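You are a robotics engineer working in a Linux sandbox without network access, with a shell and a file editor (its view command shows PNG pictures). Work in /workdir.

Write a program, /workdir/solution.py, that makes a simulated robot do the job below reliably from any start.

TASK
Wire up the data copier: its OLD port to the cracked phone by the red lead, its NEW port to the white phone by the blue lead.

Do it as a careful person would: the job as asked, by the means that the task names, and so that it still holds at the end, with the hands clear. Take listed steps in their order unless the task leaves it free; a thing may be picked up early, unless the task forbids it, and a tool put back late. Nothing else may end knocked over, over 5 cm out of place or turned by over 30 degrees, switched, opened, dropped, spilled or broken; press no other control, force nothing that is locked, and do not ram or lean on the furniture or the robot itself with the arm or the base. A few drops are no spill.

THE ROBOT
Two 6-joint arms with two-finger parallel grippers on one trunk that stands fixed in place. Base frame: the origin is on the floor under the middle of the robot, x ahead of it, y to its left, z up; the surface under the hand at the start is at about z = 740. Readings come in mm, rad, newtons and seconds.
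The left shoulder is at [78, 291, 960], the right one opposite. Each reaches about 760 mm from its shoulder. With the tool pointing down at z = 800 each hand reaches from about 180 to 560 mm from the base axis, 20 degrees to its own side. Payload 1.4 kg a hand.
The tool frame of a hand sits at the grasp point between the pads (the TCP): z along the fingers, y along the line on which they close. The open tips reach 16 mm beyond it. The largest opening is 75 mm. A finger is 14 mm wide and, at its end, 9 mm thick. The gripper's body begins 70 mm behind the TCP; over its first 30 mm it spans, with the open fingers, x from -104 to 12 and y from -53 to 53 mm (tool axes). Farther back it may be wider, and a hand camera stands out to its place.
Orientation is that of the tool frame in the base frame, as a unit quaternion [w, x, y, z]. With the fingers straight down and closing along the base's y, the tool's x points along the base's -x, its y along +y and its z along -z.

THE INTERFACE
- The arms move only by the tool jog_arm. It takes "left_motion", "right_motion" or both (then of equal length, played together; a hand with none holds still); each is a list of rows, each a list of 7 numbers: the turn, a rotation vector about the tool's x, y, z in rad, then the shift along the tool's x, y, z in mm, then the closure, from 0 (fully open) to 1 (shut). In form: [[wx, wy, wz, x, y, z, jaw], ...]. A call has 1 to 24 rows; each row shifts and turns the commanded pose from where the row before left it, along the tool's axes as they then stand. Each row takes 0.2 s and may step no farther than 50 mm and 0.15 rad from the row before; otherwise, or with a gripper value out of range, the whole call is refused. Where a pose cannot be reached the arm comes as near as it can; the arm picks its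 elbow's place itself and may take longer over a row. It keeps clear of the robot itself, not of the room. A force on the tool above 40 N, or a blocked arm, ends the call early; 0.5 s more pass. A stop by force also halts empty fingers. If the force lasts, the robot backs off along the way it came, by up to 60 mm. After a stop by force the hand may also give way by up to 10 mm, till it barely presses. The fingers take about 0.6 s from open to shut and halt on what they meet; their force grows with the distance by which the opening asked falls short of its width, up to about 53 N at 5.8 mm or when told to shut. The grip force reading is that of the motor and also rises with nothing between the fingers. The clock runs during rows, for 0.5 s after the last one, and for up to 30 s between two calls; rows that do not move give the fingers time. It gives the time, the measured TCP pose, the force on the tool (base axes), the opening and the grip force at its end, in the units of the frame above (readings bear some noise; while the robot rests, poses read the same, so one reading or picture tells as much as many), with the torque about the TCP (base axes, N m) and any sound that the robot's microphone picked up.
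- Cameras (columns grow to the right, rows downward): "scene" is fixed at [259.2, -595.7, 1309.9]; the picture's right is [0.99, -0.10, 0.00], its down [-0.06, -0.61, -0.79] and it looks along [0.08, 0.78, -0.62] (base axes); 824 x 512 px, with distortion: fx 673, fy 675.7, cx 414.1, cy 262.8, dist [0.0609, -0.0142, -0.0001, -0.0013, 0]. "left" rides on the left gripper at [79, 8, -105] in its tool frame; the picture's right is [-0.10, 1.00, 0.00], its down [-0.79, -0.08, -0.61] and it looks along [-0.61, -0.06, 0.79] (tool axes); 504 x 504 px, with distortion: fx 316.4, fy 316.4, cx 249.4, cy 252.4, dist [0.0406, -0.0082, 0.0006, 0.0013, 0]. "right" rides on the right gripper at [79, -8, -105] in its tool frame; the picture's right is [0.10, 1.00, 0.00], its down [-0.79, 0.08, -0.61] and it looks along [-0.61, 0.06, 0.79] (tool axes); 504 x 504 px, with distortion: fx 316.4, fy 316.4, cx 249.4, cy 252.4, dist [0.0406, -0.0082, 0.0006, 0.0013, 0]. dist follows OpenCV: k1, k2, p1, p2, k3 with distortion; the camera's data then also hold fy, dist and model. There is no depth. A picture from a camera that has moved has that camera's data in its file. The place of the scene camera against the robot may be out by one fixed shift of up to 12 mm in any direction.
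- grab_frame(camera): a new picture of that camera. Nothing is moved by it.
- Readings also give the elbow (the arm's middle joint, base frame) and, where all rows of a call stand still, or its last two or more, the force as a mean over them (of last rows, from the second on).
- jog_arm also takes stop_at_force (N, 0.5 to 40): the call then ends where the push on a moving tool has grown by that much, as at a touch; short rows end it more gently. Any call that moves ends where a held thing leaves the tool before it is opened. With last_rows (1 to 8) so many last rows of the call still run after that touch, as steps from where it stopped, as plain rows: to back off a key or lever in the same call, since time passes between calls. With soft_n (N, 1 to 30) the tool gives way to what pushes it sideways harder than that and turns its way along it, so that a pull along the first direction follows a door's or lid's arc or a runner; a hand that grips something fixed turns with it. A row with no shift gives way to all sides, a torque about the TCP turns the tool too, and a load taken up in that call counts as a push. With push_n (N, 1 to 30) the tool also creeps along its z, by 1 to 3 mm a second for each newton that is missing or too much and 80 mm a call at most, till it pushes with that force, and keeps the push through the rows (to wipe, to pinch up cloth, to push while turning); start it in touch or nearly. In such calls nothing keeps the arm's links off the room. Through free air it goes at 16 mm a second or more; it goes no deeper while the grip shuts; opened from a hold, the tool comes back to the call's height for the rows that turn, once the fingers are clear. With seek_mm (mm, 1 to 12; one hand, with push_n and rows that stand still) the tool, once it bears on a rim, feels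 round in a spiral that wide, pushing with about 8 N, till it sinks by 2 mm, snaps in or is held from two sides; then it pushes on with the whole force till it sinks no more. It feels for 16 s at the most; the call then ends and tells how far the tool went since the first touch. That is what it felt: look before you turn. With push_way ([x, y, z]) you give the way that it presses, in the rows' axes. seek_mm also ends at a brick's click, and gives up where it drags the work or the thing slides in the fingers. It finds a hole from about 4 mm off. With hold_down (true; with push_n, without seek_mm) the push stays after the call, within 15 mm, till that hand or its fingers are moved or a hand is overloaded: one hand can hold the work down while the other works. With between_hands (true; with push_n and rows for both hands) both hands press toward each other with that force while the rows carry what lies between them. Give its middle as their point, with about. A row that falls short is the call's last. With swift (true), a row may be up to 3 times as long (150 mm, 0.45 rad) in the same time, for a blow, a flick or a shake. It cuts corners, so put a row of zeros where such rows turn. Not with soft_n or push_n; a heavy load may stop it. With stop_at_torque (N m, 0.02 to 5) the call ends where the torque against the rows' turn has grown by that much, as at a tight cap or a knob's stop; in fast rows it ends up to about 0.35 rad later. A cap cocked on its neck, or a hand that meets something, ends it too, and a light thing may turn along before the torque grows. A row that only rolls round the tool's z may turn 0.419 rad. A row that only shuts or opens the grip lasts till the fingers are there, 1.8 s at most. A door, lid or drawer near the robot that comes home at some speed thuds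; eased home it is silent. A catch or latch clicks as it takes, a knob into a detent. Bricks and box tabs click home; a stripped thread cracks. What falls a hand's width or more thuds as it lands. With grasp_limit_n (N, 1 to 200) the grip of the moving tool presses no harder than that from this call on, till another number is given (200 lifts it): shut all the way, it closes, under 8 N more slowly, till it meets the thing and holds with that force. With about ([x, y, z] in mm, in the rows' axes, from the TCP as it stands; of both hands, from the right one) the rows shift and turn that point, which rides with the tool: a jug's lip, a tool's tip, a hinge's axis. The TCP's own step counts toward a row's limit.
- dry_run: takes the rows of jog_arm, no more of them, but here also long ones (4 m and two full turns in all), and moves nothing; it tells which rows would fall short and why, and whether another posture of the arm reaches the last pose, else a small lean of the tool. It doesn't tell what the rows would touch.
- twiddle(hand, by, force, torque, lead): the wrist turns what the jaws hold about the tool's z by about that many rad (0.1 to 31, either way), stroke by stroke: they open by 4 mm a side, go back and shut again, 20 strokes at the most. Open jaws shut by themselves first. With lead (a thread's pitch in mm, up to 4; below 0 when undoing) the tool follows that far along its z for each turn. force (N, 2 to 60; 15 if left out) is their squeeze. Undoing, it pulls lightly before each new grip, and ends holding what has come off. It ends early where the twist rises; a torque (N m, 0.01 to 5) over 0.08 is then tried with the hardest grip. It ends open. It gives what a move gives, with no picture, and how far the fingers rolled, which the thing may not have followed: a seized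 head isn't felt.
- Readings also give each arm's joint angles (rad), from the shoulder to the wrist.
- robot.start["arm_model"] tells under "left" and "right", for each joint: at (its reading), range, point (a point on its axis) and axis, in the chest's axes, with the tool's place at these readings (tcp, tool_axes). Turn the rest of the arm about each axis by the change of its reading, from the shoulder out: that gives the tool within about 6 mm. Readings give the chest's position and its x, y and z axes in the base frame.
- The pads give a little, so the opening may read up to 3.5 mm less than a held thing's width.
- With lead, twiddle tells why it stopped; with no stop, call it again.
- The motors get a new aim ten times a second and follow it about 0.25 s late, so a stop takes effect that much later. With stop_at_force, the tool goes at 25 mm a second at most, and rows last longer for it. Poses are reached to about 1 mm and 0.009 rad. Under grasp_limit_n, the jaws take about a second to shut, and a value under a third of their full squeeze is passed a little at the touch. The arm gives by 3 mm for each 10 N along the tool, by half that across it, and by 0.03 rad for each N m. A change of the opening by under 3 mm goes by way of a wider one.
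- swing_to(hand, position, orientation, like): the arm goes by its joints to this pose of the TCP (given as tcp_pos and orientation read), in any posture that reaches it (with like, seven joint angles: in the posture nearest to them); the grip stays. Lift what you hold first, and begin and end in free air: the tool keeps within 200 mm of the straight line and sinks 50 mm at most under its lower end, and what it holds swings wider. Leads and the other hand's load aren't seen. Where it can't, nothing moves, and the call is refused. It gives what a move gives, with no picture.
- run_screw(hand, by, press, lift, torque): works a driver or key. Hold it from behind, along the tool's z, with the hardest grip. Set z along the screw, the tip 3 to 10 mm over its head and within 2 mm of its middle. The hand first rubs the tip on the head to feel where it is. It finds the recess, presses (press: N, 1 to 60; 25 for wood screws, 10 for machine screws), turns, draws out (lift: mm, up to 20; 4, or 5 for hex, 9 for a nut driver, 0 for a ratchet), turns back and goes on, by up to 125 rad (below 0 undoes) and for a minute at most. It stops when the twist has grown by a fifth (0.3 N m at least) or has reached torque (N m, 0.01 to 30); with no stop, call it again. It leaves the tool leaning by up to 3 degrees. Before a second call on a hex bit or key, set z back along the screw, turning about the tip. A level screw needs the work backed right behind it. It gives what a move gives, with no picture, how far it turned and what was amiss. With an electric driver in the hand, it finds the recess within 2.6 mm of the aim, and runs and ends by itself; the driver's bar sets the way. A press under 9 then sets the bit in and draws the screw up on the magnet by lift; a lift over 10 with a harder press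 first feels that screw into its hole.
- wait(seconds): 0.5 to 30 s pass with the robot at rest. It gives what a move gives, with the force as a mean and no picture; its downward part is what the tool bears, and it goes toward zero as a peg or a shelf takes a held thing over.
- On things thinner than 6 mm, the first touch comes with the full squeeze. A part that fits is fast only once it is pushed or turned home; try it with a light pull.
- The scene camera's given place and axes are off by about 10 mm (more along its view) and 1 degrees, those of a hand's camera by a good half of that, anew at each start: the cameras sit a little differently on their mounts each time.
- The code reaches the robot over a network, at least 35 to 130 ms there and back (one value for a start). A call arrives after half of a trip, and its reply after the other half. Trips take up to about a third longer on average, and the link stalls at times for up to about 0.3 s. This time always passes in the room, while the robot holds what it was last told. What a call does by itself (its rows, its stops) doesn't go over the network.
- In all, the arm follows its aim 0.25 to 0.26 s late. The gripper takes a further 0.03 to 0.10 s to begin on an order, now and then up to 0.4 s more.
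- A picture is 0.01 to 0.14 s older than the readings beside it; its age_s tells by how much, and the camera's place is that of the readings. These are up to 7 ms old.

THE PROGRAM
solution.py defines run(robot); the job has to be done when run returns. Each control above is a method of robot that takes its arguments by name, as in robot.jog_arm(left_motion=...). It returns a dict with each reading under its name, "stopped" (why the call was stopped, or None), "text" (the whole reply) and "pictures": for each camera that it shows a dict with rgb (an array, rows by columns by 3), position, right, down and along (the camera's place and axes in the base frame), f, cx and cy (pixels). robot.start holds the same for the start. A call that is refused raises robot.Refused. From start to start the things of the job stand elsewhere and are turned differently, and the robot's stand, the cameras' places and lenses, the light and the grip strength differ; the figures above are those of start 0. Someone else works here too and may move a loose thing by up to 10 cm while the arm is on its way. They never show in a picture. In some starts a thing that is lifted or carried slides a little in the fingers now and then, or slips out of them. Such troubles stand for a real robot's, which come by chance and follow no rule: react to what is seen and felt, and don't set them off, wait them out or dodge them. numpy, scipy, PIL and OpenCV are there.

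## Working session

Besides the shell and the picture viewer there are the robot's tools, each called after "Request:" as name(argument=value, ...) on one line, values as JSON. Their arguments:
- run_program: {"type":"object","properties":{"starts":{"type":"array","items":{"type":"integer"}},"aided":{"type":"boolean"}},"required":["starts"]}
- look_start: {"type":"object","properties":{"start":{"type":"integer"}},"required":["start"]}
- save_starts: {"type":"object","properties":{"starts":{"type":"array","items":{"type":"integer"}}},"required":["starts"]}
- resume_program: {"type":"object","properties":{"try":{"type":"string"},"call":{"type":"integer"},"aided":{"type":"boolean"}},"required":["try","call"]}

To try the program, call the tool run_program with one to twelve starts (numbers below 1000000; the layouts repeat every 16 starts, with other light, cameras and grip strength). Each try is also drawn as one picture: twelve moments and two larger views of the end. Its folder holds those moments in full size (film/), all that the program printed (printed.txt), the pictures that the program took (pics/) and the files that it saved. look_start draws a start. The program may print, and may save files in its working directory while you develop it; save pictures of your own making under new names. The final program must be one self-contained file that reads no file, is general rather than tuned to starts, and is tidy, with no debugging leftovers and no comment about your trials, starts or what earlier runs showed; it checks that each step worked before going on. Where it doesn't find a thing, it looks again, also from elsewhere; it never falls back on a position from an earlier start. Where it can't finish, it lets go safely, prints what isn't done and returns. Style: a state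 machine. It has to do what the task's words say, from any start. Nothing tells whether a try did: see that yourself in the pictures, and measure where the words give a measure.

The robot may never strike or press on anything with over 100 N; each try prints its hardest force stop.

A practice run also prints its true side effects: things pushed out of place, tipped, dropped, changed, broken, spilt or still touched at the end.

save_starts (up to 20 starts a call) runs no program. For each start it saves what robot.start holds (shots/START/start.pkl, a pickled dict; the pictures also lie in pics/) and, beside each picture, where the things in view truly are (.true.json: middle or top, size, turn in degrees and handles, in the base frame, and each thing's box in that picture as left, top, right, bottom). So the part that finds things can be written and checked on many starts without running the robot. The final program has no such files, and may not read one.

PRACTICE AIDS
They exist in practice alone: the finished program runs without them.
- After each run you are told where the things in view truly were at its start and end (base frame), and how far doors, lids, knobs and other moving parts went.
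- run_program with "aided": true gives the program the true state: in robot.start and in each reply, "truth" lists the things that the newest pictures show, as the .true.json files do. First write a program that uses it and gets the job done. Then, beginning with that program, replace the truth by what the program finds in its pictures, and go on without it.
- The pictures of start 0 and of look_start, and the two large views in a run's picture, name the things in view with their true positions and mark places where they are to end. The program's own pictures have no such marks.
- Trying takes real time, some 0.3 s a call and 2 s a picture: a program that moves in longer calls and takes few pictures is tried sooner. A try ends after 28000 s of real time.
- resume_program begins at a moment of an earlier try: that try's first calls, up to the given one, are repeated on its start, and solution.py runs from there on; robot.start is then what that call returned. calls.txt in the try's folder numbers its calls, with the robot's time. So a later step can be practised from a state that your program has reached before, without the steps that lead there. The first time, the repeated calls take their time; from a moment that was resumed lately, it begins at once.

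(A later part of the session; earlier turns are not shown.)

```bash
cd /workdir; cat > geo.py <<'E'
import numpy as np, cv2, pickle
from scipy.spatial.transform import Rotation as Rot
def K(p): return np.array([[p['f'],0,p['cx']],[0,p.get('fy',p['f']),p['cy']],[0,0,1.]])
def Rc(p): return np.array([p['right'],p['down'],p['along']],float).T
def ray(p,uv):
    n=cv2.undistortPoints(np.array(uv,float).reshape(-1,1,2),K(p),np.array(p['dist'],float)).reshape(-1,2)
    return np.c_[n,np.ones(len(n))]@Rc(p).T
def onz(p,uv,z):
    r=ray(p,uv);o=np.array(p['position']);return o+r*((z-o[2])/r[:,2])[:,None]
def proj(p,X):
    X=(np.array(X,float).reshape(-1,3)-p['position'])@Rc(p)
    return cv2.projectPoints(X,np.zeros(3),np.zeros(3),K(p),np.array(p['dist'],float))[0].reshape(-1,2)
def start(s): return pickle.load(open(f'/workdir/shots/{s}/start.pkl','rb'))
E
python3 -c "
from geo import *
np.set_printoptions(precision=1,suppress=True)
p=start(0)['pictures']['scene']
print('copier top',onz(p,[[571,304],[509,371],[587,411],[645,340]],795))
print('copier bottom',onz(p,[[505,404],[579,450]],740))
print('old phone',onz(p,[[632,252],[606,282],[733,335],[757,303]],770))
print('new phone',onz(p,[[461,435],[412,484],[570,510]],770))
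print('stand',onz(p,[[295,83],[255,512]],860))
im=p['rgb'][:,:,::-1]
cv2.imwrite('tmp/a.png',cv2.resize(im[0:512,260:824],None,fx=2.4,fy=2.4,interpolation=cv2.INTER_CUBIC))
"

```

```text
copier top [[ 496.7  -35.8  795. ]
 [ 404.2 -130.3  795. ]
 [ 468.  -188.3  795. ]
 [ 559.  -100.2  795. ]]
copier bottom [[ 405.2 -127.1  740. ]
 [ 467.2 -192.1  740. ]]
old phone [[617.   84.  770. ]
 [563.2  27.3 770. ]
 [674.7 -77.7 770. ]
 [728.2 -28.3 770. ]]
new phone [[ 346.7 -185.4  770. ]
 [ 293.7 -234.5  770. ]
 [ 429.8 -273.7  770. ]]
stand [[ 171.6  464.7  860. ]
 [ 171.6 -305.5  860. ]]
```

View /workdir/tmp/a.png

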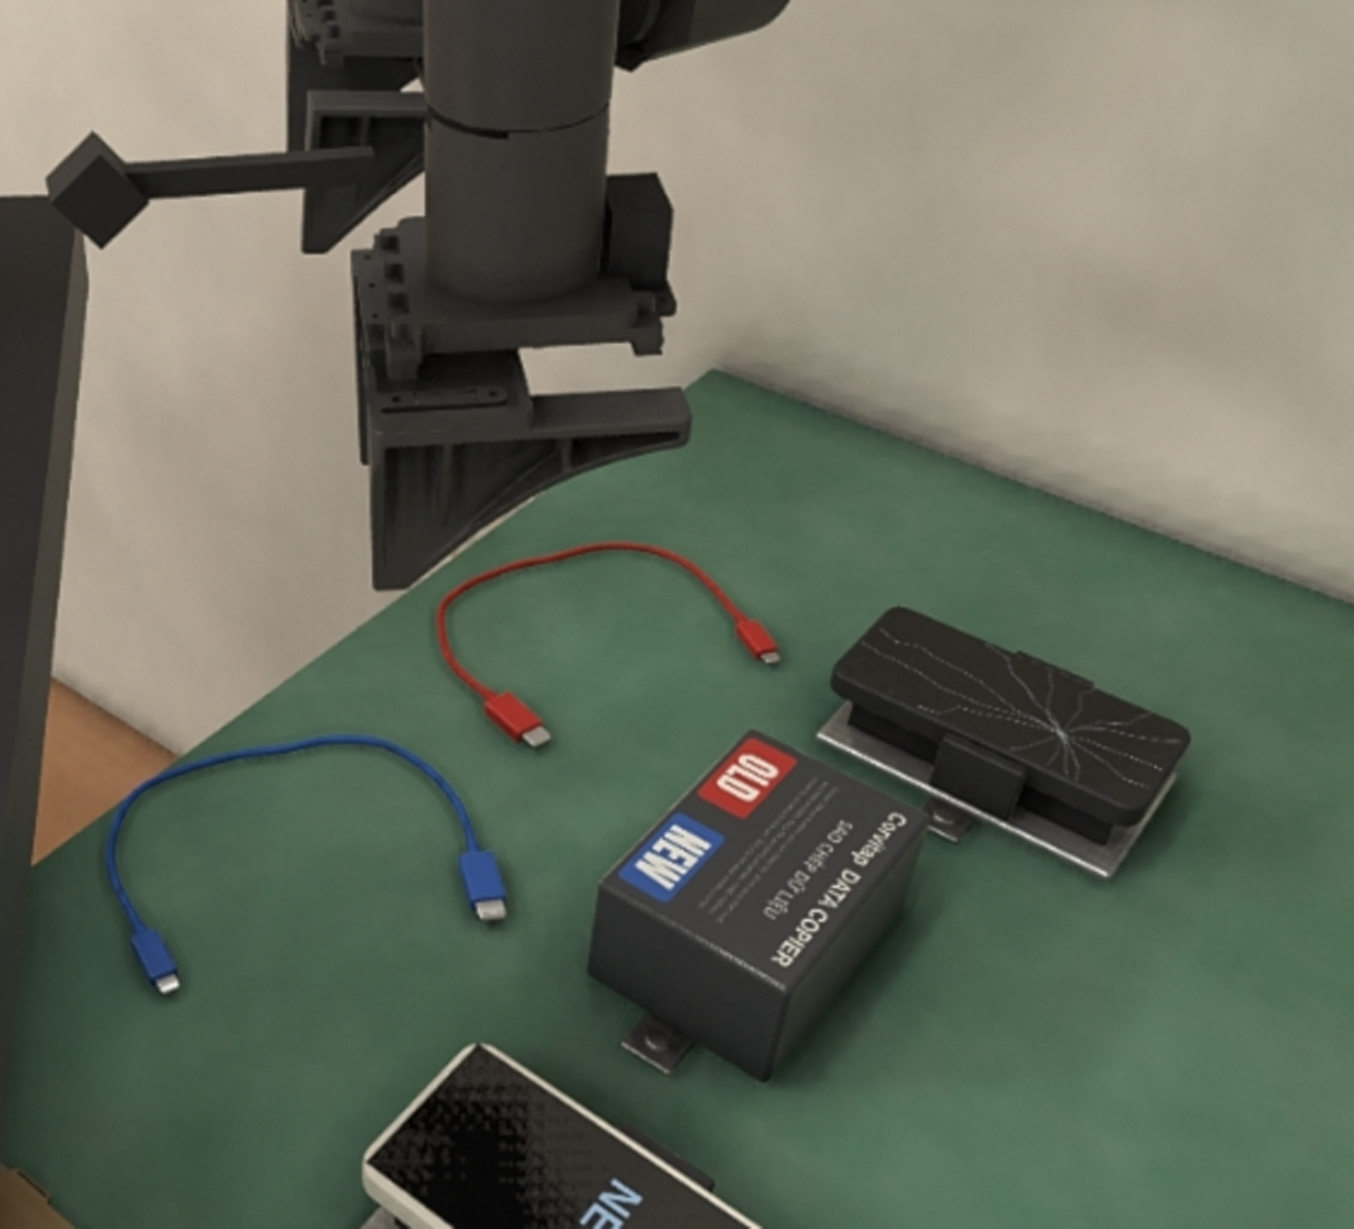

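```bash
cd /workdir; cat > explib.py <<'E'
import numpy as np, pickle, time
from scipy.spatial.transform import Rotation as Rot
np.set_printoptions(precision=2,suppress=True,linewidth=200)
def pose_of(r,h):
    q=r[h+'_orientation']; return np.array(r[h+'_tcp_pos'],float),Rot.from_quat([q[1],q[2],q[3],q[0]]).as_matrix()
def tool(yaw,tilt):
    return Rot.from_euler('z',yaw,degrees=True).as_matrix()@Rot.from_euler('y',-tilt,degrees=True).as_matrix()@np.diag([-1.,1,-1])
def quat(R):
    q=Rot.from_matrix(R).as_quat(); return [q[3],q[0],q[1],q[2]]
def rows_to(p0,R0,p1,R1,jaw,step=40,astep=0.13):
    rv=Rot.from_matrix(R0.T@R1).as_rotvec()
    n=int(max(1,np.ceil(np.linalg.norm(p1-p0)/step),np.ceil(np.linalg.norm(rv)/astep)))
    out=[];R=R0
    for i in range(n):
        out.append([*(rv/n),*(R.T@(p1-p0)/n),jaw]);R=R@Rot.from_rotvec(rv/n).as_matrix()
    return [[float(x) for x in r] for r in out]
class X:
    def __init__(s,robot):
        s.robot=robot;s.r=robot.start;s.log=[('start',robot.start)]
        s.cmd={h:pose_of(s.r,h) for h in('left','right')};s.jaw={'left':0.,'right':0.}
    def rec(s,tag,r,h='left'):
        s.log.append((tag,r))
        if h+'_tcp_pos' in r:
            s.r=r;p,R=pose_of(r,h);c,C=s.cmd[h]
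            print(tag,'t',r['t'],'pos',p,'err',p-c,'rot',np.degrees(Rot.from_matrix(R@C.T).as_rotvec()),'F',r[h+'_contact_force'],'w',r[h+'_width'],r[h+'_gripper_force'],r['stopped'],list(r.get('pictures',{})))
        return r
    def go(s,h,p,R,jaw=None,tag='go',step=40,**k):
        if jaw is not None:s.jaw[h]=jaw
        p=np.array(p,float)
        rows=rows_to(*s.cmd[h],p,R,s.jaw[h],step);s.cmd[h]=(p,R)
        for i in range(0,len(rows),24):
            r=s.rec(tag,s.robot.jog_arm(**{h+'_motion':rows[i:i+24]},**k),h)
        return r
    def pic(s,c,tag='pic'):
        r=s.robot.grab_frame(camera=c);s.log.append((tag,r));return r
    def save(s): pickle.dump(s.log,open('log.pkl','wb'))
E
cat explib.py > solution.py; cat >> solution.py <<'E'
def run(robot):
    x=X(robot)
    try:
        print(robot.start.keys());print(robot.start['arm_model'])
        r=x.go('right',[300,-420,1000],tool(0,0));print(r['text']);print(r.keys())
        r=x.pic('left');print(r['text']);print(r.keys())
        r=robot.dry_run(left_motion=rows_to(*x.cmd['left'],np.array([400,-30,850.]),tool(-45,35),0,step=500,astep=3));print(r)
        r=robot.dry_run(left_motion=rows_to(*x.cmd['left'],np.array([190,-260,750.]),tool(-15,35),0,step=200,astep=3));print(r)
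        for p,y,t in [([400,-30,900],-45,10),([400,-30,850],-45,35),([400,-35,800],-45,35),([420,-45,785],-45,35),([420,-45,785],-45,45),([420,-45,785],-25,45),([420,-45,785],-65,45),([385,-80,785],-45,40),([385,-80,830],-45,40),
                      ([560,80,830],-45,35),([565,80,790],-45,35),([565,80,780],-45,45),([565,80,790],-25,40),([565,80,850],-45,35),([300,-180,850],-45,35),([300,-180,790],-45,35),([300,-180,780],-45,45),([300,-180,790],-65,40),([300,-180,850],-45,35)]:
            x.go('left',p,tool(y,t));
            x.pic('left');x.pic('scene')
            print(x.r['left_joint angles'])
    finally: x.save()
E
```

```text
(no output)
```

Request:
run_program(starts=[0], aided=true)

```text
start 0: the program ran to its end; ended at 32 s after 61 calls; force stops 0; side effects: none; picture: runs/002_start0/film.png
truly, at the start (base frame, mm): red data lead middle [439.0, 135.0, 742.0]; wide red plug middle [395.0, 28.0, 744.0], turned -151.0 degrees; small red plug middle [539.0, 83.0, 744.0], turned -169.0 degrees; blue data lead middle [267.0, -18.0, 742.0]; wide blue plug middle [362.0, -83.0, 744.0], turned -176.0 degrees; small blue plug middle [211.0, -116.0, 744.0], turned -158.0 degrees; mailer left inner wall middle [164.0, -267.0, 741.0], turned to 0.0 degrees (shut 90.0, open 0.0)
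truly, at the end (base frame, mm): red data lead middle [439.0, 135.0, 742.0]; wide red plug middle [395.0, 28.0, 744.0], turned -151.0 degrees; blue data lead middle [267.0, -18.0, 742.0]; wide blue plug middle [362.0, -83.0, 744.0], turned -176.0 degrees; small blue plug middle [211.0, -116.0, 744.0], turned -158.0 degrees; mailer left inner wall middle [164.0, -267.0, 741.0], turned to 0.0 degrees (shut 90.0, open 0.0); mailer left lid wing middle [224.0, -457.0, 741.0], turned to 0.0 degrees (shut 90.0, open 0.0); mailer lid middle [146.0, -535.0, 741.0], turned to -0.0 degrees (shut 90.0, open 0.0); mailer tuck flap middle [205.0, -594.0, 741.0], turned to -0.0 degrees (shut 90.0, open 0.0); mailer leaflet middle [278.0, -738.0, 873.0], turned -135.0 degrees
truly, parts that move: mailer left inner wall turns from 90 (shut) to 0 (open) degrees: 0 at the start, 0 to 0 on the way, 0 at the end; mailer left lid wing turns from 90 (shut) to 0 (open) degrees: 0 at the start, 0 to 0 on the way, 0 at the end; mailer lid turns from 90 (shut) to 0 (open) degrees: -0 at the start, -0 to -0 on the way, -0 at the end; mailer tuck flap turns from 90 (shut) to 0 (open) degrees: -0 at the start, -0 to -0 on the way, -0 at the end; mailer left back ear turns from 90 (shut) to 0 (open) degrees: 0 at the start, 0 to 0 on the way, 0 at the end; mailer back wall turns from 90 (shut) to 0 (open) degrees: -0 at the start, -0 to -0 on the way, -0 at the end; mailer right lid wing turns from 90 (shut) to 0 (open) degrees: 0 at the start, 0 to 0 on the way, 0 at the end
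1.56, -0.021]
go t 10.0 pos [417.4 -44.9 777.5] err [-2.6  0.1 -7.5] rot [0.83 0.45 0.22] F [1.6, -0.9, -1.6] w 75.0 0.0 None []
[0.764, 0.693, 0.0, 1.929, -0.25, 1.564, -0.017]
go t 11.4 pos [419.4 -47.3 782.6] err [-0.6 -2.3 -2.4] rot [-0.06  0.08 -0.16] F [-1.2, 1.5, 0.8] w 75.0 0.0 None []
[0.833, 0.695, 0.0, 1.899, -0.197, 1.843, 0.288]
go t 14.1 pos [421.  -47.5 785.6] err [ 1.  -2.5  0.6] rot [-0.23 -0.57  0.24] F [-0.5, -0.4, 0.7] w 75.0 0.1 None []
[0.693, 0.691, 0.0, 1.892, -0.187, 1.271, -0.321]
go t 15.4 pos [385.6 -77.2 783.4] err [ 0.6  2.8 -1.6] rot [-0.02 -0.55 -0.24] F [0.2, 1.5, 0.8] w 75.0 0.1 None []
[0.874, 0.695, 0.0, 1.843, -0.101, 1.63, 0.063]
go t 16.5 pos [384.4 -78.4 823.5] err [-0.6  1.6 -6.5] rot [ 0.12  0.18 -0.18] F [-1.7, 1.7, -0.6] w 75.0 0.0 None []
[0.873, 0.604, 0.0, 1.803, 0.044, 1.627, 0.066]
go t 18.4 pos [561.6  80.4 828.5] err [ 1.6  0.4 -1.5] rot [-0.2  -0.81  0.41] F [-3.4, 0.1, -0.1] w 75.0 0.1 None []
[0.374, 0.822, 0.0, 1.349, 0.386, 1.346, -0.339]
go t 19.6 pos [563.1  79.8 788.8] err [-1.9 -0.2 -1.2] rot [ 0.14 -0.17  0.22] F [-2.5, 0.0, 1.3] w 75.0 0.0 None []
[0.367, 0.908, 0.0, 1.356, 0.307, 1.34, -0.347]
go t 20.7 pos [563.3  81.7 772.7] err [-1.7  1.7 -7.3] rot [0.54 0.02 0.17] F [3.5, -1.5, -1.9] w 75.0 0.0 None []
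[0.342, 0.866, 0.0, 1.6, -0.056, 1.269, -0.328]
go t 22.0 pos [564.   83.2 782.8] err [-1.   3.2 -7.2] rot [0.01 0.27 0.17] F [-3.0, 1.9, -0.4] w 75.0 0.0 None []
[0.4, 0.848, 0.0, 1.548, 0.052, 1.548, -0.024]
go t 23.3 pos [564.   79.1 846.8] err [-1.  -0.9 -3.2] rot [-0.17 -0.16  0.37] F [-2.5, 0.4, -0.8] w 75.0 0.0 None []
[0.368, 0.813, 0.0, 1.286, 0.468, 1.339, -0.34]
go t 26.0 pos [ 297.8 -177.8  846.2] err [-2.2  2.2 -3.8] rot [-0.47 -0.11 -0.25] F [-1.4, 3.4, -0.2] w 75.0 0.1 None []
[1.147, 0.744, 0.0, 1.41, 0.4, 1.772, 0.297]
go t 27.1 pos [ 298.9 -178.1  788.1] err [-1.1  1.9 -1.9] rot [-0.15 -0.   -0.31] F [-1.9, 4.1, 2.0] w 75.0 0.0 None []
[1.15, 0.848, 0.0, 1.473, 0.237, 1.775, 0.3]
go t 28.3 pos [ 297.3 -179.8  777.3] err [-2.7  0.2 -2.7] rot [ 0.59  0.74 -0.21] F [0.8, -0.8, 3.9] w 74.9 0.1 None []
[1.168, 0.808, 0.0, 1.688, -0.087, 1.829, 0.279]
go t 30.6 pos [ 299.9 -180.   787. ] err [-0.1  0.  -3. ] rot [0.25 0.1  0.19] F [-1.7, 1.7, -0.6] w 75.0 0.1 None []
[1.103, 0.801, 0.0, 1.614, 0.031, 1.555, -0.019]
go t 32.0 pos [ 302.6 -181.3  847.7] err [ 2.6 -1.3 -2.3] rot [ 0.32  0.2  -0.31] F [-0.3, 1.7, -1.3] w 75.0 0.0 None []
[1.141, 0.768, 0.0, 1.358, 0.442, 1.77, 0.291]
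```

```bash
cd /workdir; ls runs/002_start0 runs/002_start0/pics | head -30; head -c 7000 runs/002_start0/printed.txt
```

```text
runs/002_start0:
calls.txt
film
film.png
log.pkl
pics
printed.txt
solution.py

runs/002_start0/pics:
000_left.json
000_left.png
000_right.json
000_right.png
000_scene.json
000_scene.png
002_left.json
002_left.png
006_left.json
006_left.png
007_scene.json
007_scene.png
009_left.json
009_left.png
010_scene.json
010_scene.png
012_left.json
012_left.png
013_scene.json
013_scene.png
dict_keys(['stopped', 'text', 't', 'left_tcp_pos', 'left_orientation', 'left_contact_force', 'left_ft_torque', 'left_width', 'left_gripper_force', 'left_joint angles', 'left_elbow', 'right_tcp_pos', 'right_orientation', 'right_contact_force', 'right_ft_torque', 'right_width', 'right_gripper_force', 'right_joint angles', 'right_elbow', 'chest position', 'chest axes', 'truth', 'pictures', 'arm_model'])
{'left': {'at': [0.48468, 0.17017, 0.0, 1.63729, 1.32244, 1.56364, 0.48084], 'range': [[-2.58309, 3.01942], [-1.53589, 2.05949], [0.0, 0.0], [0.03491, 3.05433], [-1.53589, 1.53589], [0.03491, 3.10669], [-2.05949, 2.05949]], 'point': [[60.0, 300.0, -40.9], [77.7, 290.7, 0.0], [77.7, 290.7, 0.0], [117.2, 269.8, 260.2], [340.4, 152.3, 261.1], [376.2, 133.5, 187.5], [341.5, 151.5, 151.8]], 'axis': [[0.0, 0.0, -1.0], [0.4659, 0.8849, 0.0], [0.0, 0.0, 0.0], [0.4659, 0.8849, 0.0], [0.4659, 0.8849, 0.0], [0.8848, -0.4658, 0.0117], [-0.0071, 0.0117, 0.9999]], 'slides': [False, False, False, False, False, False, False], 'tcp': [298.4, 150.2, 20.5], 'tool_axes': [[-1.0, 0.0038, -0.0071], [0.0039, 0.9999, -0.0117], [0.0071, -0.0117, -0.9999]]}, 'right': {'at': [0.56444, 0.31433, 0.0, 1.46102, 1.37933, 1.5769, 0.56165], 'range': [[-2.58309, 3.01942], [-1.53589, 2.05949], [0.0, 0.0], [0.03491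, 3.05433], [-1.53589, 1.53589], [0.03491, 3.10669], [-2.05949, 2.05949]], 'point': [[60.0, -300.0, -40.9], [76.9, -289.3, 0.0], [76.9, -289.3, 0.0], [145.8, -245.6, 251.1], [358.8, -110.7, 260.0], [391.4, -90.2, 185.5], [357.7, -111.7, 150.8]], 'axis': [[0.0, 0.0, 1.0], [-0.535, 0.8449, 0.0], [0.0, 0.0, 0.0], [-0.535, 0.8449, 0.0], [-0.535, 0.8449, 0.0], [-0.8448, -0.5349, 0.0132], [-0.0078, -0.0122, -0.9999]], 'slides': [False, False, False, False, False, False, False], 'tcp': [312.7, -113.5, 20.1], 'tool_axes': [[-1.0, -0.0029, 0.0079], [-0.003, 0.9999, -0.0122], [-0.0078, -0.0122, -0.9999]]}}
go t 2.2 pos [ 299.3 -421.8 1000. ] err [-0.7 -1.8  0. ] rot [-0.34 -0.34 -0.34] F [-1.6, 1.4, -1.2] w 75.1 0.0 None []
t: 2.2
left_tcp_pos: [298.5, 151.3, 980.7]
left_orientation: [0.003, 0.002, 1.0, -0.006]
left_contact_force: [-0.5, 0.2, -1.0]
left_ft_torque: [0.03, 0.0, 0.03]
left_width: 75.0
left_gripper_force: 0.0
left_joint angles: [0.485, 0.169, 0.0, 1.637, 1.323, 1.564, 0.48]
left_elbow: [117.7, 270.6, 1220.1]
right_tcp_pos: [299.3, -421.8, 1000.0]
right_orientation: [0.003, 0.003, 1.0, -0.003]
right_contact_force: [-1.6, 1.4, -1.2]
right_ft_torque: [-0.02, -0.03, -0.03]
right_width: 75.1
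right_gripper_force: 0.0
right_joint angles: [-0.405, 0.14, 0.0, 1.597, 1.398, 1.574, -0.398]
right_elbow: [112.2, -323.9, 1219.6]
right joints allow a turn about the tool's z of: [2.618, -1.571]
chest position: [1.1, -0.3, 959.4]
chest axes: [[1.0, 0.0, 0.0], [0.0, 1.0, 0.0], [0.0, 0.0, 1.0]]
dict_keys(['stopped', 'text', 't', 'left_tcp_pos', 'left_orientation', 'left_contact_force', 'left_ft_torque', 'left_width', 'left_gripper_force', 'left_joint angles', 'left_elbow', 'right_tcp_pos', 'right_orientation', 'right_contact_force', 'right_ft_torque', 'right_width', 'right_gripper_force', 'right_joint angles', 'right_elbow', "right joints allow a turn about the tool's z of", 'chest position', 'chest axes', 'truth', 'pictures'])
taken
dict_keys(['stopped', 'text', 'taken', 'truth', 'pictures'])
{'stopped': None, 'text': 'every row is in reach', 'every row is in reach': '', 'truth': [{'name': 'red data lead', 'centre': [439.0, 135.0, 742.0], 'corners': [[370.0, 125.0, 742.0], [384.0, 47.0, 744.0], [535.0, 102.0, 744.0], [500.0, 174.0, 742.0]], 'top_z': 744.0}, {'name': 'wide red plug', 'centre': [395.0, 28.0, 744.0], 'size': [17.0, 9.0, 48.0], 'yaw': -151.0, 'tilt': 90, 'foot_top_z': [740.0, 749.0]}, {'name': 'small red plug', 'centre': [539.0, 83.0, 744.0], 'size': [13.0, 8.0, 42.0], 'yaw': -169.0, 'tilt': 90, 'foot_top_z': [740.0, 748.0]}, {'name': 'blue data lead', 'centre': [267.0, -18.0, 742.0], 'corners': [[198.0, -15.0, 742.0], [204.0, -98.0, 744.0], [361.0, -61.0, 744.0], [326.0, 15.0, 742.0]], 'top_z': 744.0}, {'name': 'wide blue plug', 'centre': [362.0, -83.0, 744.0], 'size': [17.0, 9.0, 48.0], 'yaw': -176.0, 'tilt': 90, 'foot_top_z': [740.0, 749.0]}, {'name': 'small blue plug', 'centre': [211.0, -116.0, 744.0], 'size': [13.0, 8.0, 42.0], 'yaw': -158.0, 'tilt': 90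, 'foot_top_z': [740.0, 748.0]}, {'name': 'mailer left inner wall', 'centre': [164.0, -267.0, 741.0], 'handles': [[181.0, -250.0, 741.0]], 'moves': 'turns', 'axis': [0.71, -0.71, 0.0], 'pivot': [141.0, -290.0, 741.0], 'now': 0.0, 'shut_open': [90.0, 0.0]}], 'pictures': {}}
{'stopped': None, 'text': "left hand would fall short: row 3 (row 3: the arm would meet the robot's body; short by 119.0 mm and 0.157 rad; no clear posture reaches the last pose from here)", 'left hand would fall short': "row 3 (row 3: the arm would meet the robot's body; short by 119.0 mm and 0.157 rad; no clear posture reaches the last pose from here)", 'truth': [{'name': 'red data lead', 'centre': [439.0, 135.0, 742.0], 'corners': [[370.0, 125.0, 742.0], [384.0, 47.0, 744.0], [535.0, 102.0, 744.0], [500.0, 174.0, 742.0]], 'top_z': 744.0}, {'name': 'wide red plug', 'centre': [395.0, 28.0, 744.0], 'size': [17.0, 9.0, 48.0], 'yaw': -151.0, 'tilt': 90, 'foot_top_z': [740.0, 749.0]}, {'name': 'small red plug', 'centre': [539.0, 83.0, 744.0], 'size': [13.0, 8.0, 42.0], 'yaw': -169.0, 'tilt': 90, 'foot_top_z': [740.0, 748.0]}, {'name': 'blue data lead', 'centre': [267.0, -18.0, 742.0], 'corners': [[198.0, -15.0, 742.0], [204.0, -98.0, 744.0], [361.0, -61.0, 744.0], [326.0, 15.0, 742.0]], 'top_z': 744.0}, {'name': 'wide blue plug', 'centre': [362.0, -83.0, 744.0], 'size': [17.0, 9.0, 48.0], 'yaw': -176.0, 'tilt': 90, 'foot_top_z': [740.0, 749.0]}, {'name': 'small blue plug', 'centre': [211.0, -116.0, 744.0], 'size': [13.0, 8.0, 42.0], 'yaw': -158.0, 'tilt': 90, 'foot_top_z': [740.0, 748.0]}, {'name': 'mailer left inner wall', 'centre': [164.0, -267.0, 741.0], 'handles': [[181.0, -250.0, 741.0]], 'moves': 'turns', 'axis': [0.71, -0.71, 0.0], 'pivot': [141.0, -290.0, 741.0], 'now': 0.0, 'shut_open': [90.0, 0.0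]}], 'pictures': {}}
go t 4.5 pos [401.4 -31.3 905.4] err [ 1.4 -1.3  5.4] rot [-0.27 -0.43  0.17] F [-4.8, 5.1, -1.7] w 75.0 0.1 None []
[0.771, 0.88, 0.0, 0.85, 1.229, 1.573, -0.01]
go t 6.1 pos [397.8 -31.4 849.4] err [-2.2 -1.4 -0.6] rot [ 0.5   0.16 -0.11] F [4.5, -3.6, -1.2] w 75.0 0.1 None []
[0.775, 0.518, 0.0, 1.78, 0.239, 1.567, -0.012]
go t 8.0 pos [400.8 -36.9 801.3] err [ 0.8 -1.9  1.3] rot [-0.07 -0.27 -0.12] F [-0.4, -0.6, 0.6] w 75.0 0.1 None []
[0.778, 0.623, 0.0, 1.831, 0.072, 1.569, -0.009]
go t 8.9 pos [421.  -47.5 785.5] err [ 1.  -2.5  0.5] rot [-0.15 -0.59  0.15] F [-4.0, 3.7, 1.4] w 75.0 0.2 None []
[0.763, 0.726, 0.0, 1.726, 0.068, 1.56, -0.021]
go t 10.0 pos [417.4 -44.9 777.5] err [-2.6  0.1 -7.5] rot [0.83 0.45 0.22] F [1.6, -0.9, -1.6] w 75.0 0.0 None []
[0.764, 0.693, 0.0, 1.929, -0.25, 1.564, -0.017]
go t 11.4 pos [419.4 -47.3 782.6] err [-0.6 -2.3 -
```

```bash
cd /workdir; cat > show.py <<'E'
import sys,pickle,cv2,numpy as np,glob
def pics(run,cam):
    L=pickle.load(open(glob.glob(f'/workdir/runs/{run}*')[0]+'/log.pkl','rb'))
    return [(i,t,r['pictures'][cam]) for i,(t,r) in enumerate(L) if cam in r.get('pictures',{})]
def sheet(ims,cols,out):
    while len(ims)%cols: ims.append(np.zeros_like(ims[0]))
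    cv2.imwrite(out,np.vstack([np.hstack(ims[i:i+cols]) for i in range(0,len(ims),cols)]))
if __name__=='__main__':
    run,cam,sel=sys.argv[1:4]; cols=int(sys.argv[4]); sc=float(sys.argv[5]); crop=eval(sys.argv[6]) if len(sys.argv)>6 else None
    P=pics(run,cam); ims=[]
    for k in eval(sel):
        if k>=len(P): continue
        i,t,p=P[k]; im=p['rgb'][:,:,::-1]
        if crop: im=im[crop[1]:crop[3],crop[0]:crop[2]]
        im=cv2.resize(im,None,fx=sc,fy=sc,interpolation=cv2.INTER_CUBIC if sc>1 else cv2.INTER_AREA)
        cv2.putText(im,f'{k} {t}',(5,20),0,.6,(0,255,255),2); ims.append(im)
    sheet(ims,cols,'/workdir/tmp/a.png')
E
python3 show.py 002 left "[2,3,4,5,6,7,8,9,12,13,17,18]" 4 1
```

```text
(no output)
```

View /workdir/tmp/a.png

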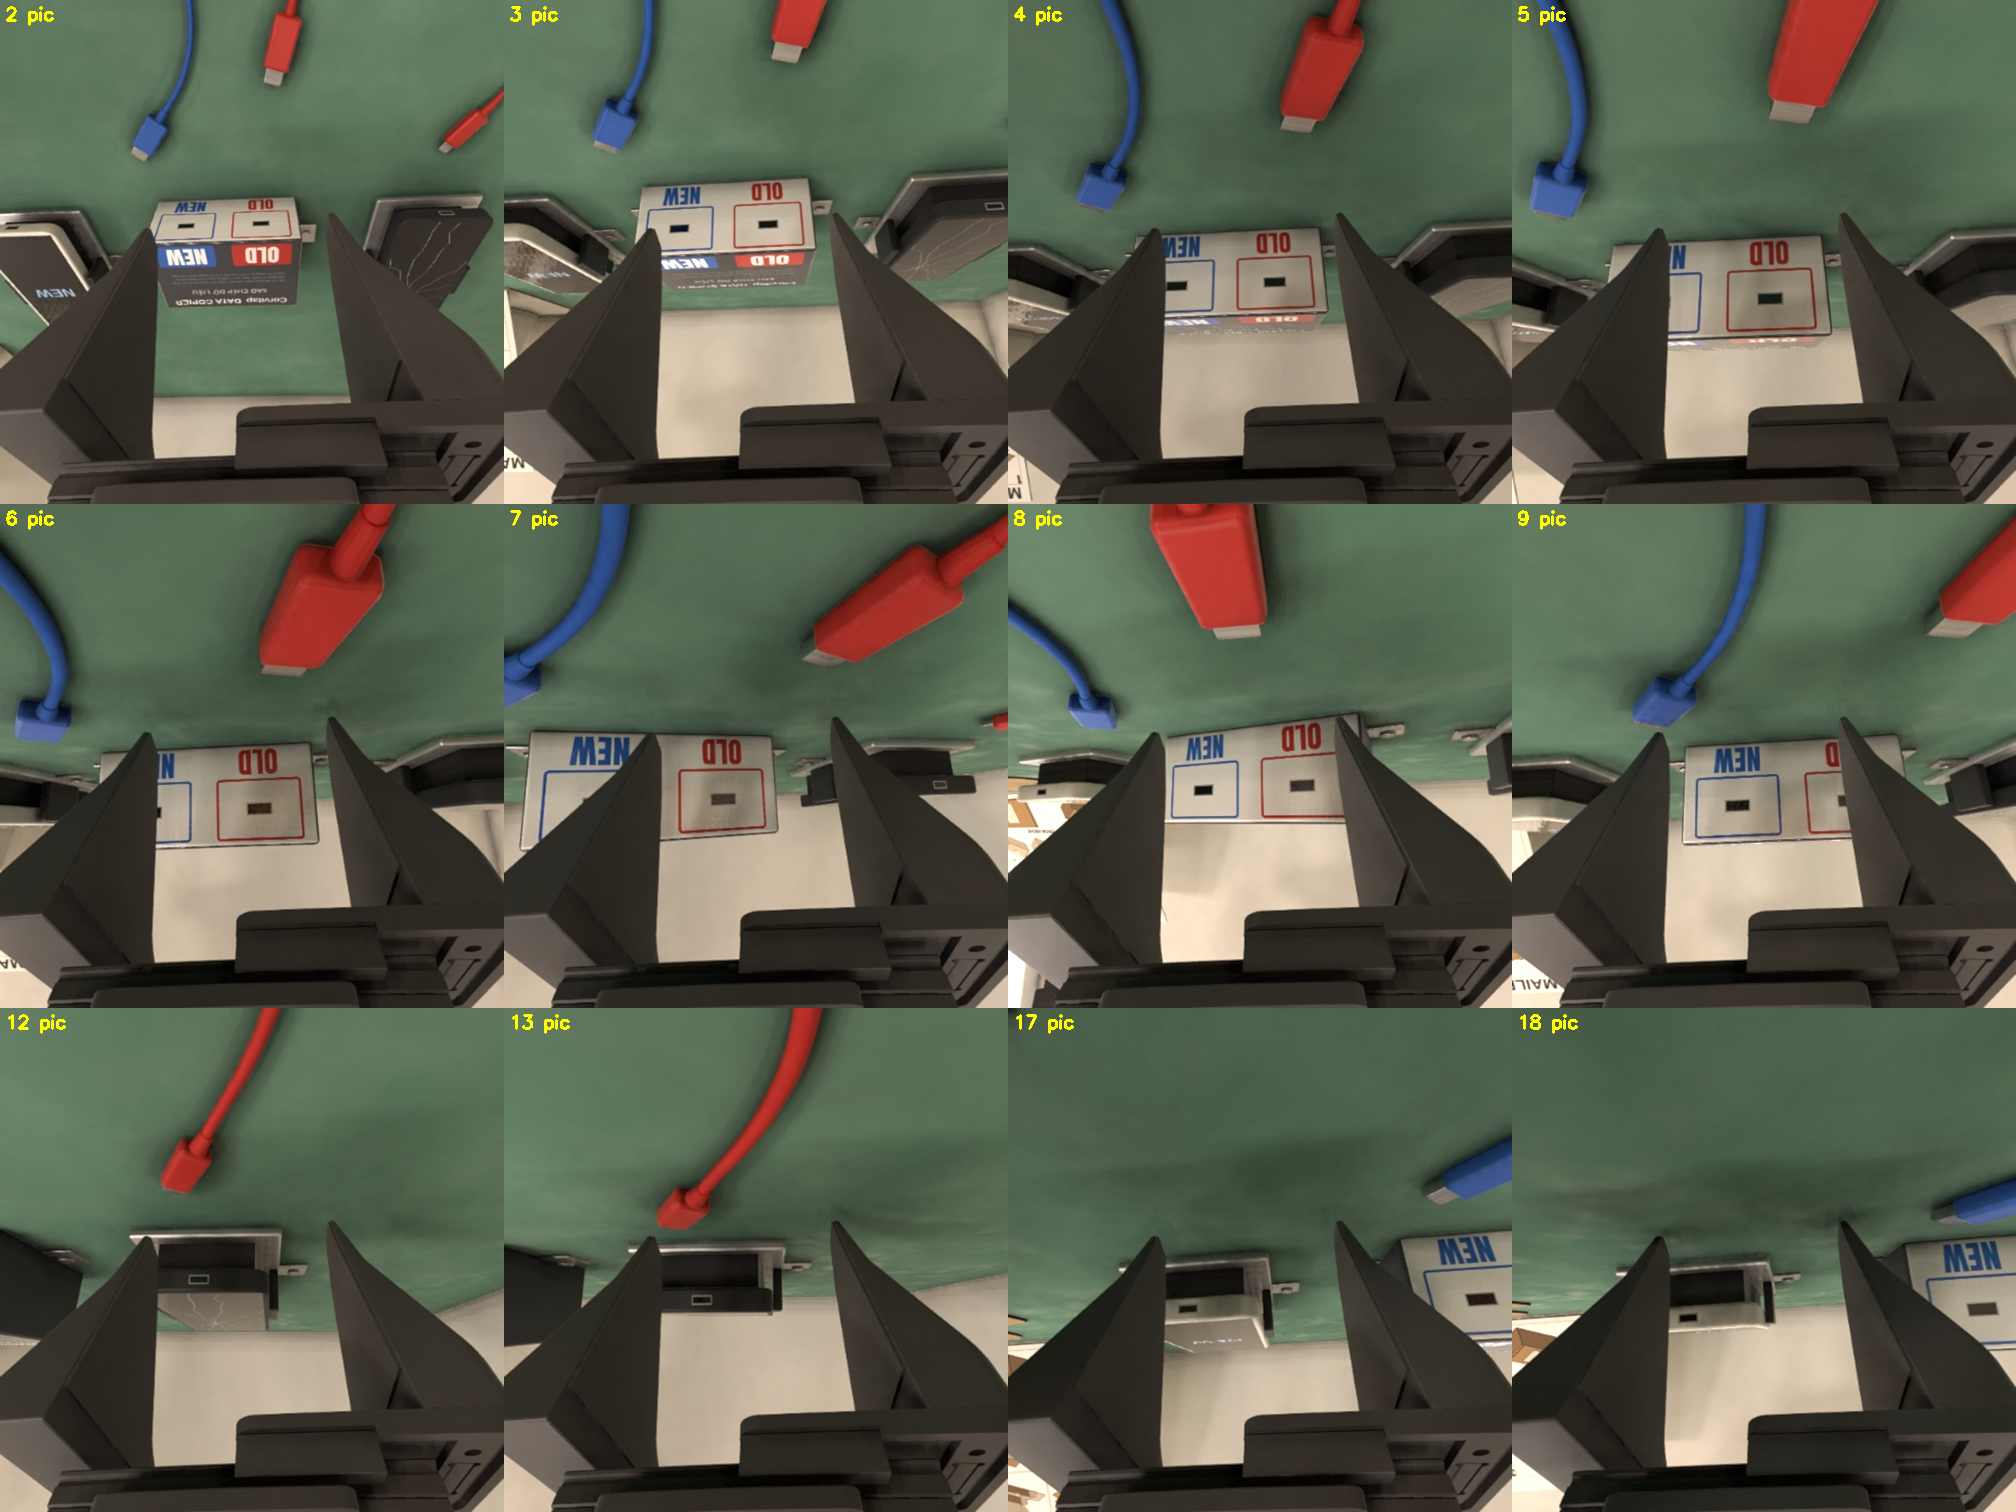

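```bash
cd /workdir; python3 show.py 002 left "[4,6,12,13,16,17]" 2 4 "(110,200,350,350)"
```

```text
(no output)
```

View /workdir/tmp/a.png

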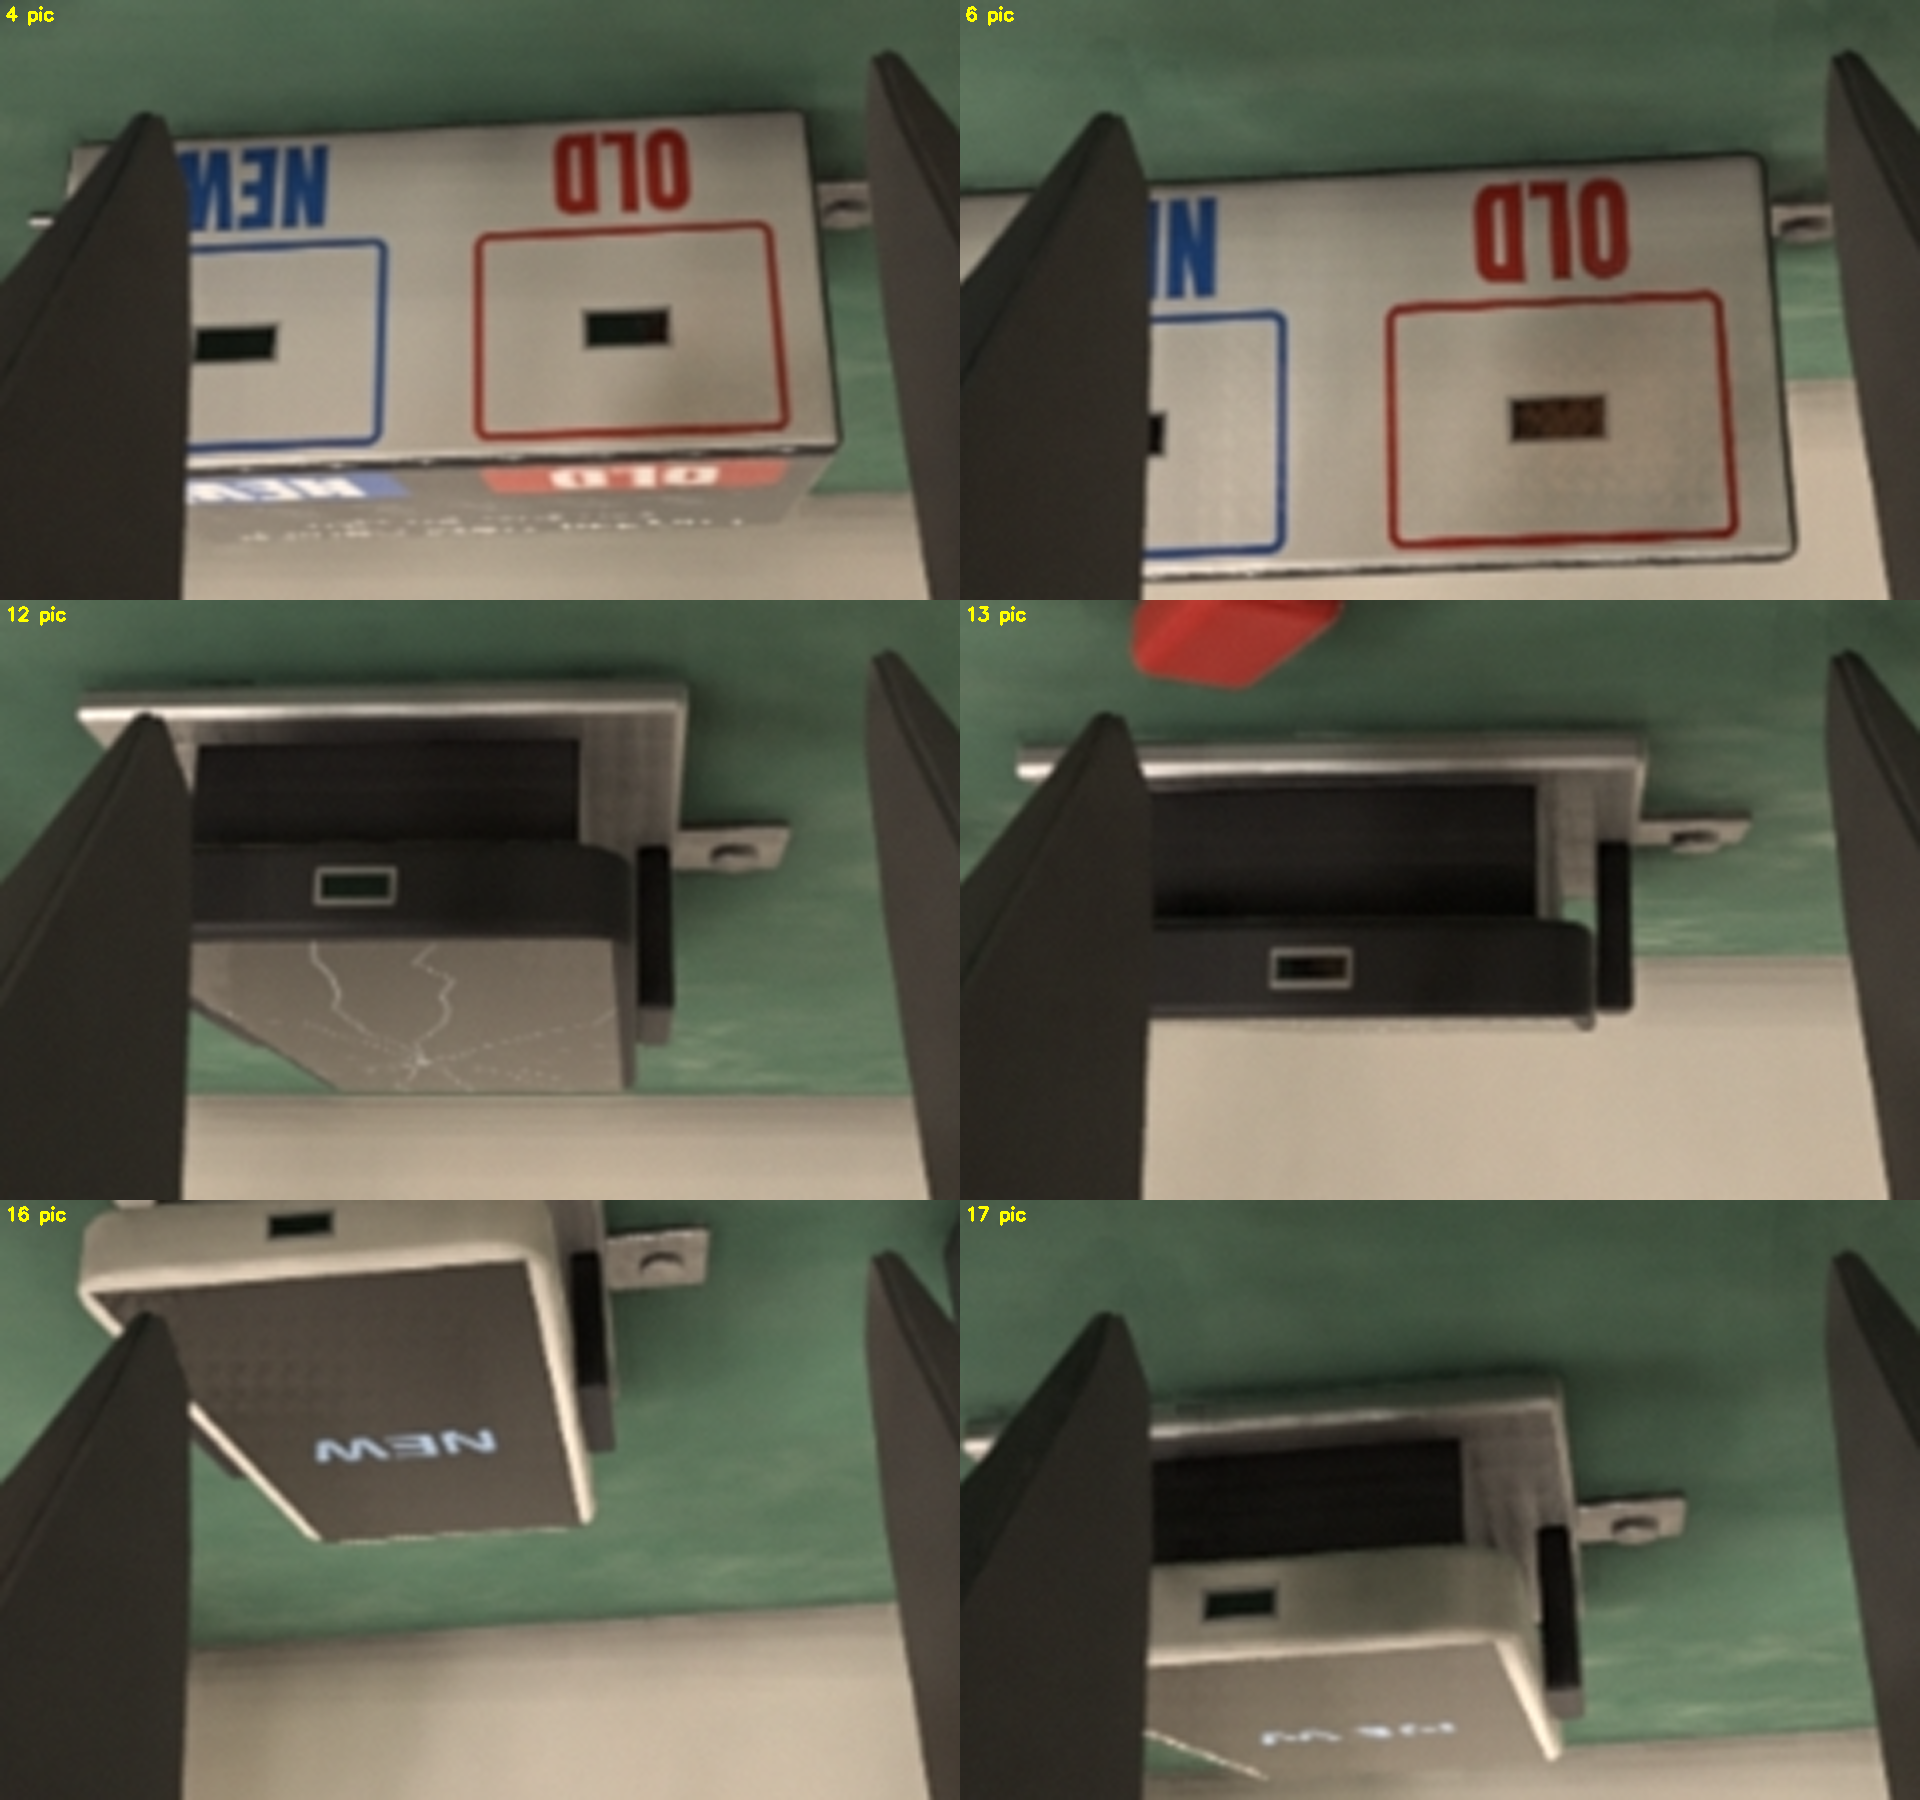

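View /workdir/runs/002_start0/film.png

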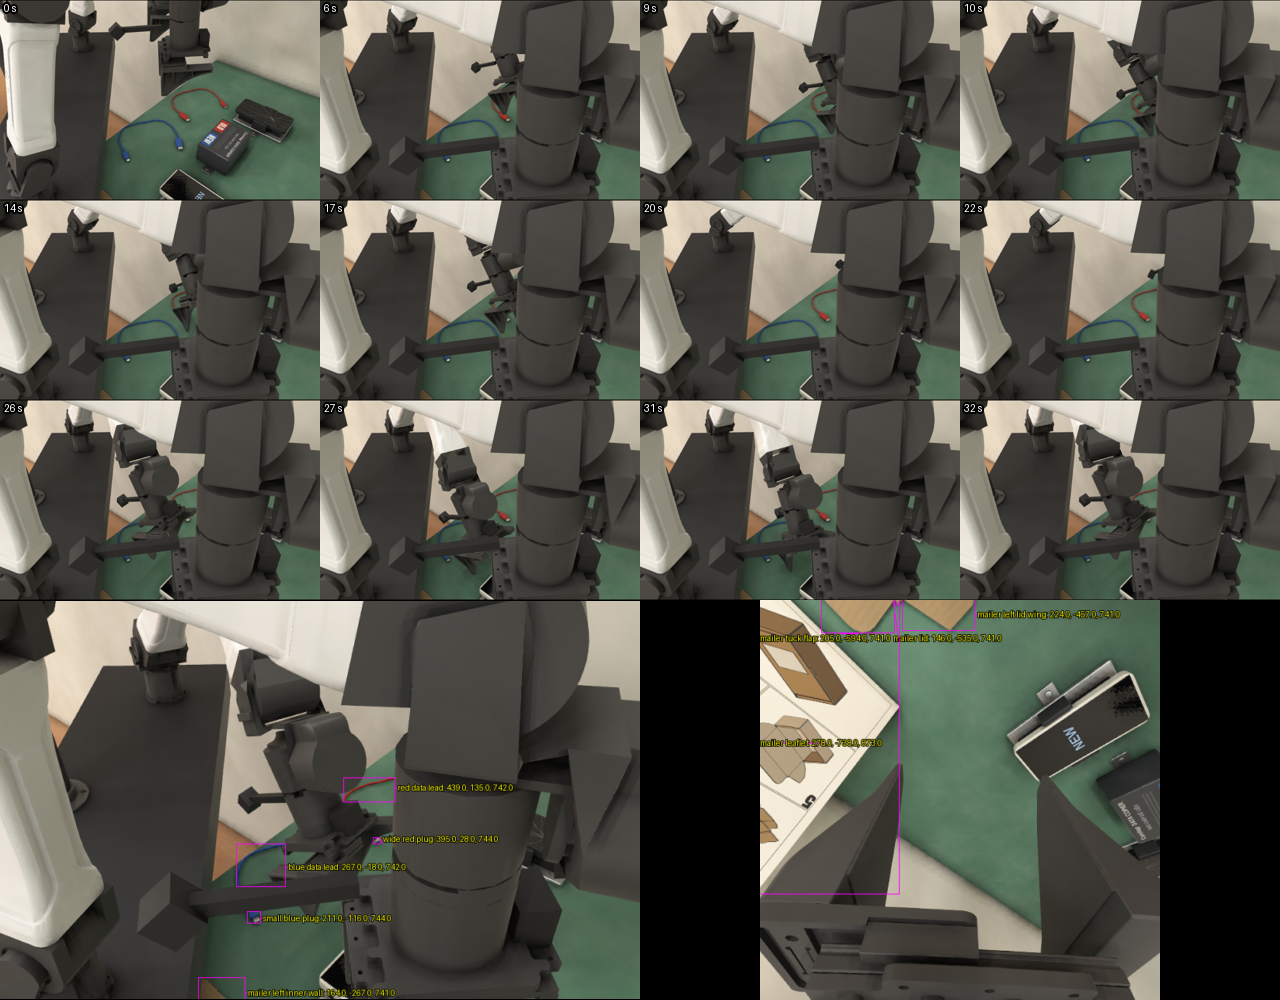

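```bash
cd /workdir; cat > t1.py <<'E'
from geo import *; from show import pics
from scipy.optimize import least_squares
np.set_printoptions(precision=2,suppress=True,linewidth=200)
P=pics('002','left')
def tri(obs):
    A=np.zeros((3,3));b=np.zeros(3)
    for k,uv in obs:
        p=P[k][2];r=ray(p,uv)[0];r/=np.linalg.norm(r);M=np.eye(3)-np.outer(r,r);A+=M;b+=M@p['position']
    X=np.linalg.solve(A,b);print(X,[proj(P[k][2],X)[0]-uv for k,uv in obs])
tri([(2,(260.5,223.5)),(3,(264,224)),(4,(266.5,282)),(5,(258,298.5)),(6,(259,304)),(7,(219,295)),(8,(293,281.5))])
tri([(2,(186,226)),(3,(175,229)),(4,(168,286)),(8,(195,286)),(9,(225,302))])
tri([(2,(447,212)),(3,(490,206)),(7,(435,281)),(12,(198.5,271.5)),(13,(197.5,292))])
tri([(2,(12,227)),(8,(33,288)),(16,(185,206)),(17,(180,301)),(18,(176,310))])
# plugs
for k in (0,1,2,3,4):
    print(k,proj(P[k][2],[[395,28,744.5],[362,-83,744.5],[539,83,744]]).ravel())
E
python3 t1.py; python3 show.py 002 left "[1,2]" 2 2
```

```text
[465.19 -91.   799.59] [array([-1.4 ,  0.53]), array([-3.37,  0.12]), array([0.89, 0.45]), array([4.01, 3.99]), array([ 0.51, -2.71]), array([ 3.16, -1.87]), array([-2.57, -0.3 ])]
[ 417.34 -135.03  798.23] [array([-3.54,  0.81]), array([-3.  , -0.17]), array([2.53, 0.91]), array([-0.7 ,  1.49]), array([ 6.3 , -4.32])]
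[579.9   17.89 793.25] [array([ 3.91, -5.61]), array([-5.14, -8.44]), array([-5.59, -9.26]), array([ 1.15, 17.66]), array([3.44, 9.22])]
[ 303.71 -243.72  795.04] [array([-11.28,   8.72]), array([-1.89, 10.92]), array([ 0.27, -9.11]), array([ 3.27, -9.11]), array([  9.42, -14.  ])]
0 [160.02 200.04  58.5  182.54 223.   282.57]
1 [160.08 199.93  58.56 182.42 223.04 282.47]
2 [296.43   2.06 162.98 108.46 486.12  82.92]
3 [327.79 -67.48 125.12  87.44 586.36  40.42]
4 [357.03   7.43 117.75 150.66 642.97 103.29]
```

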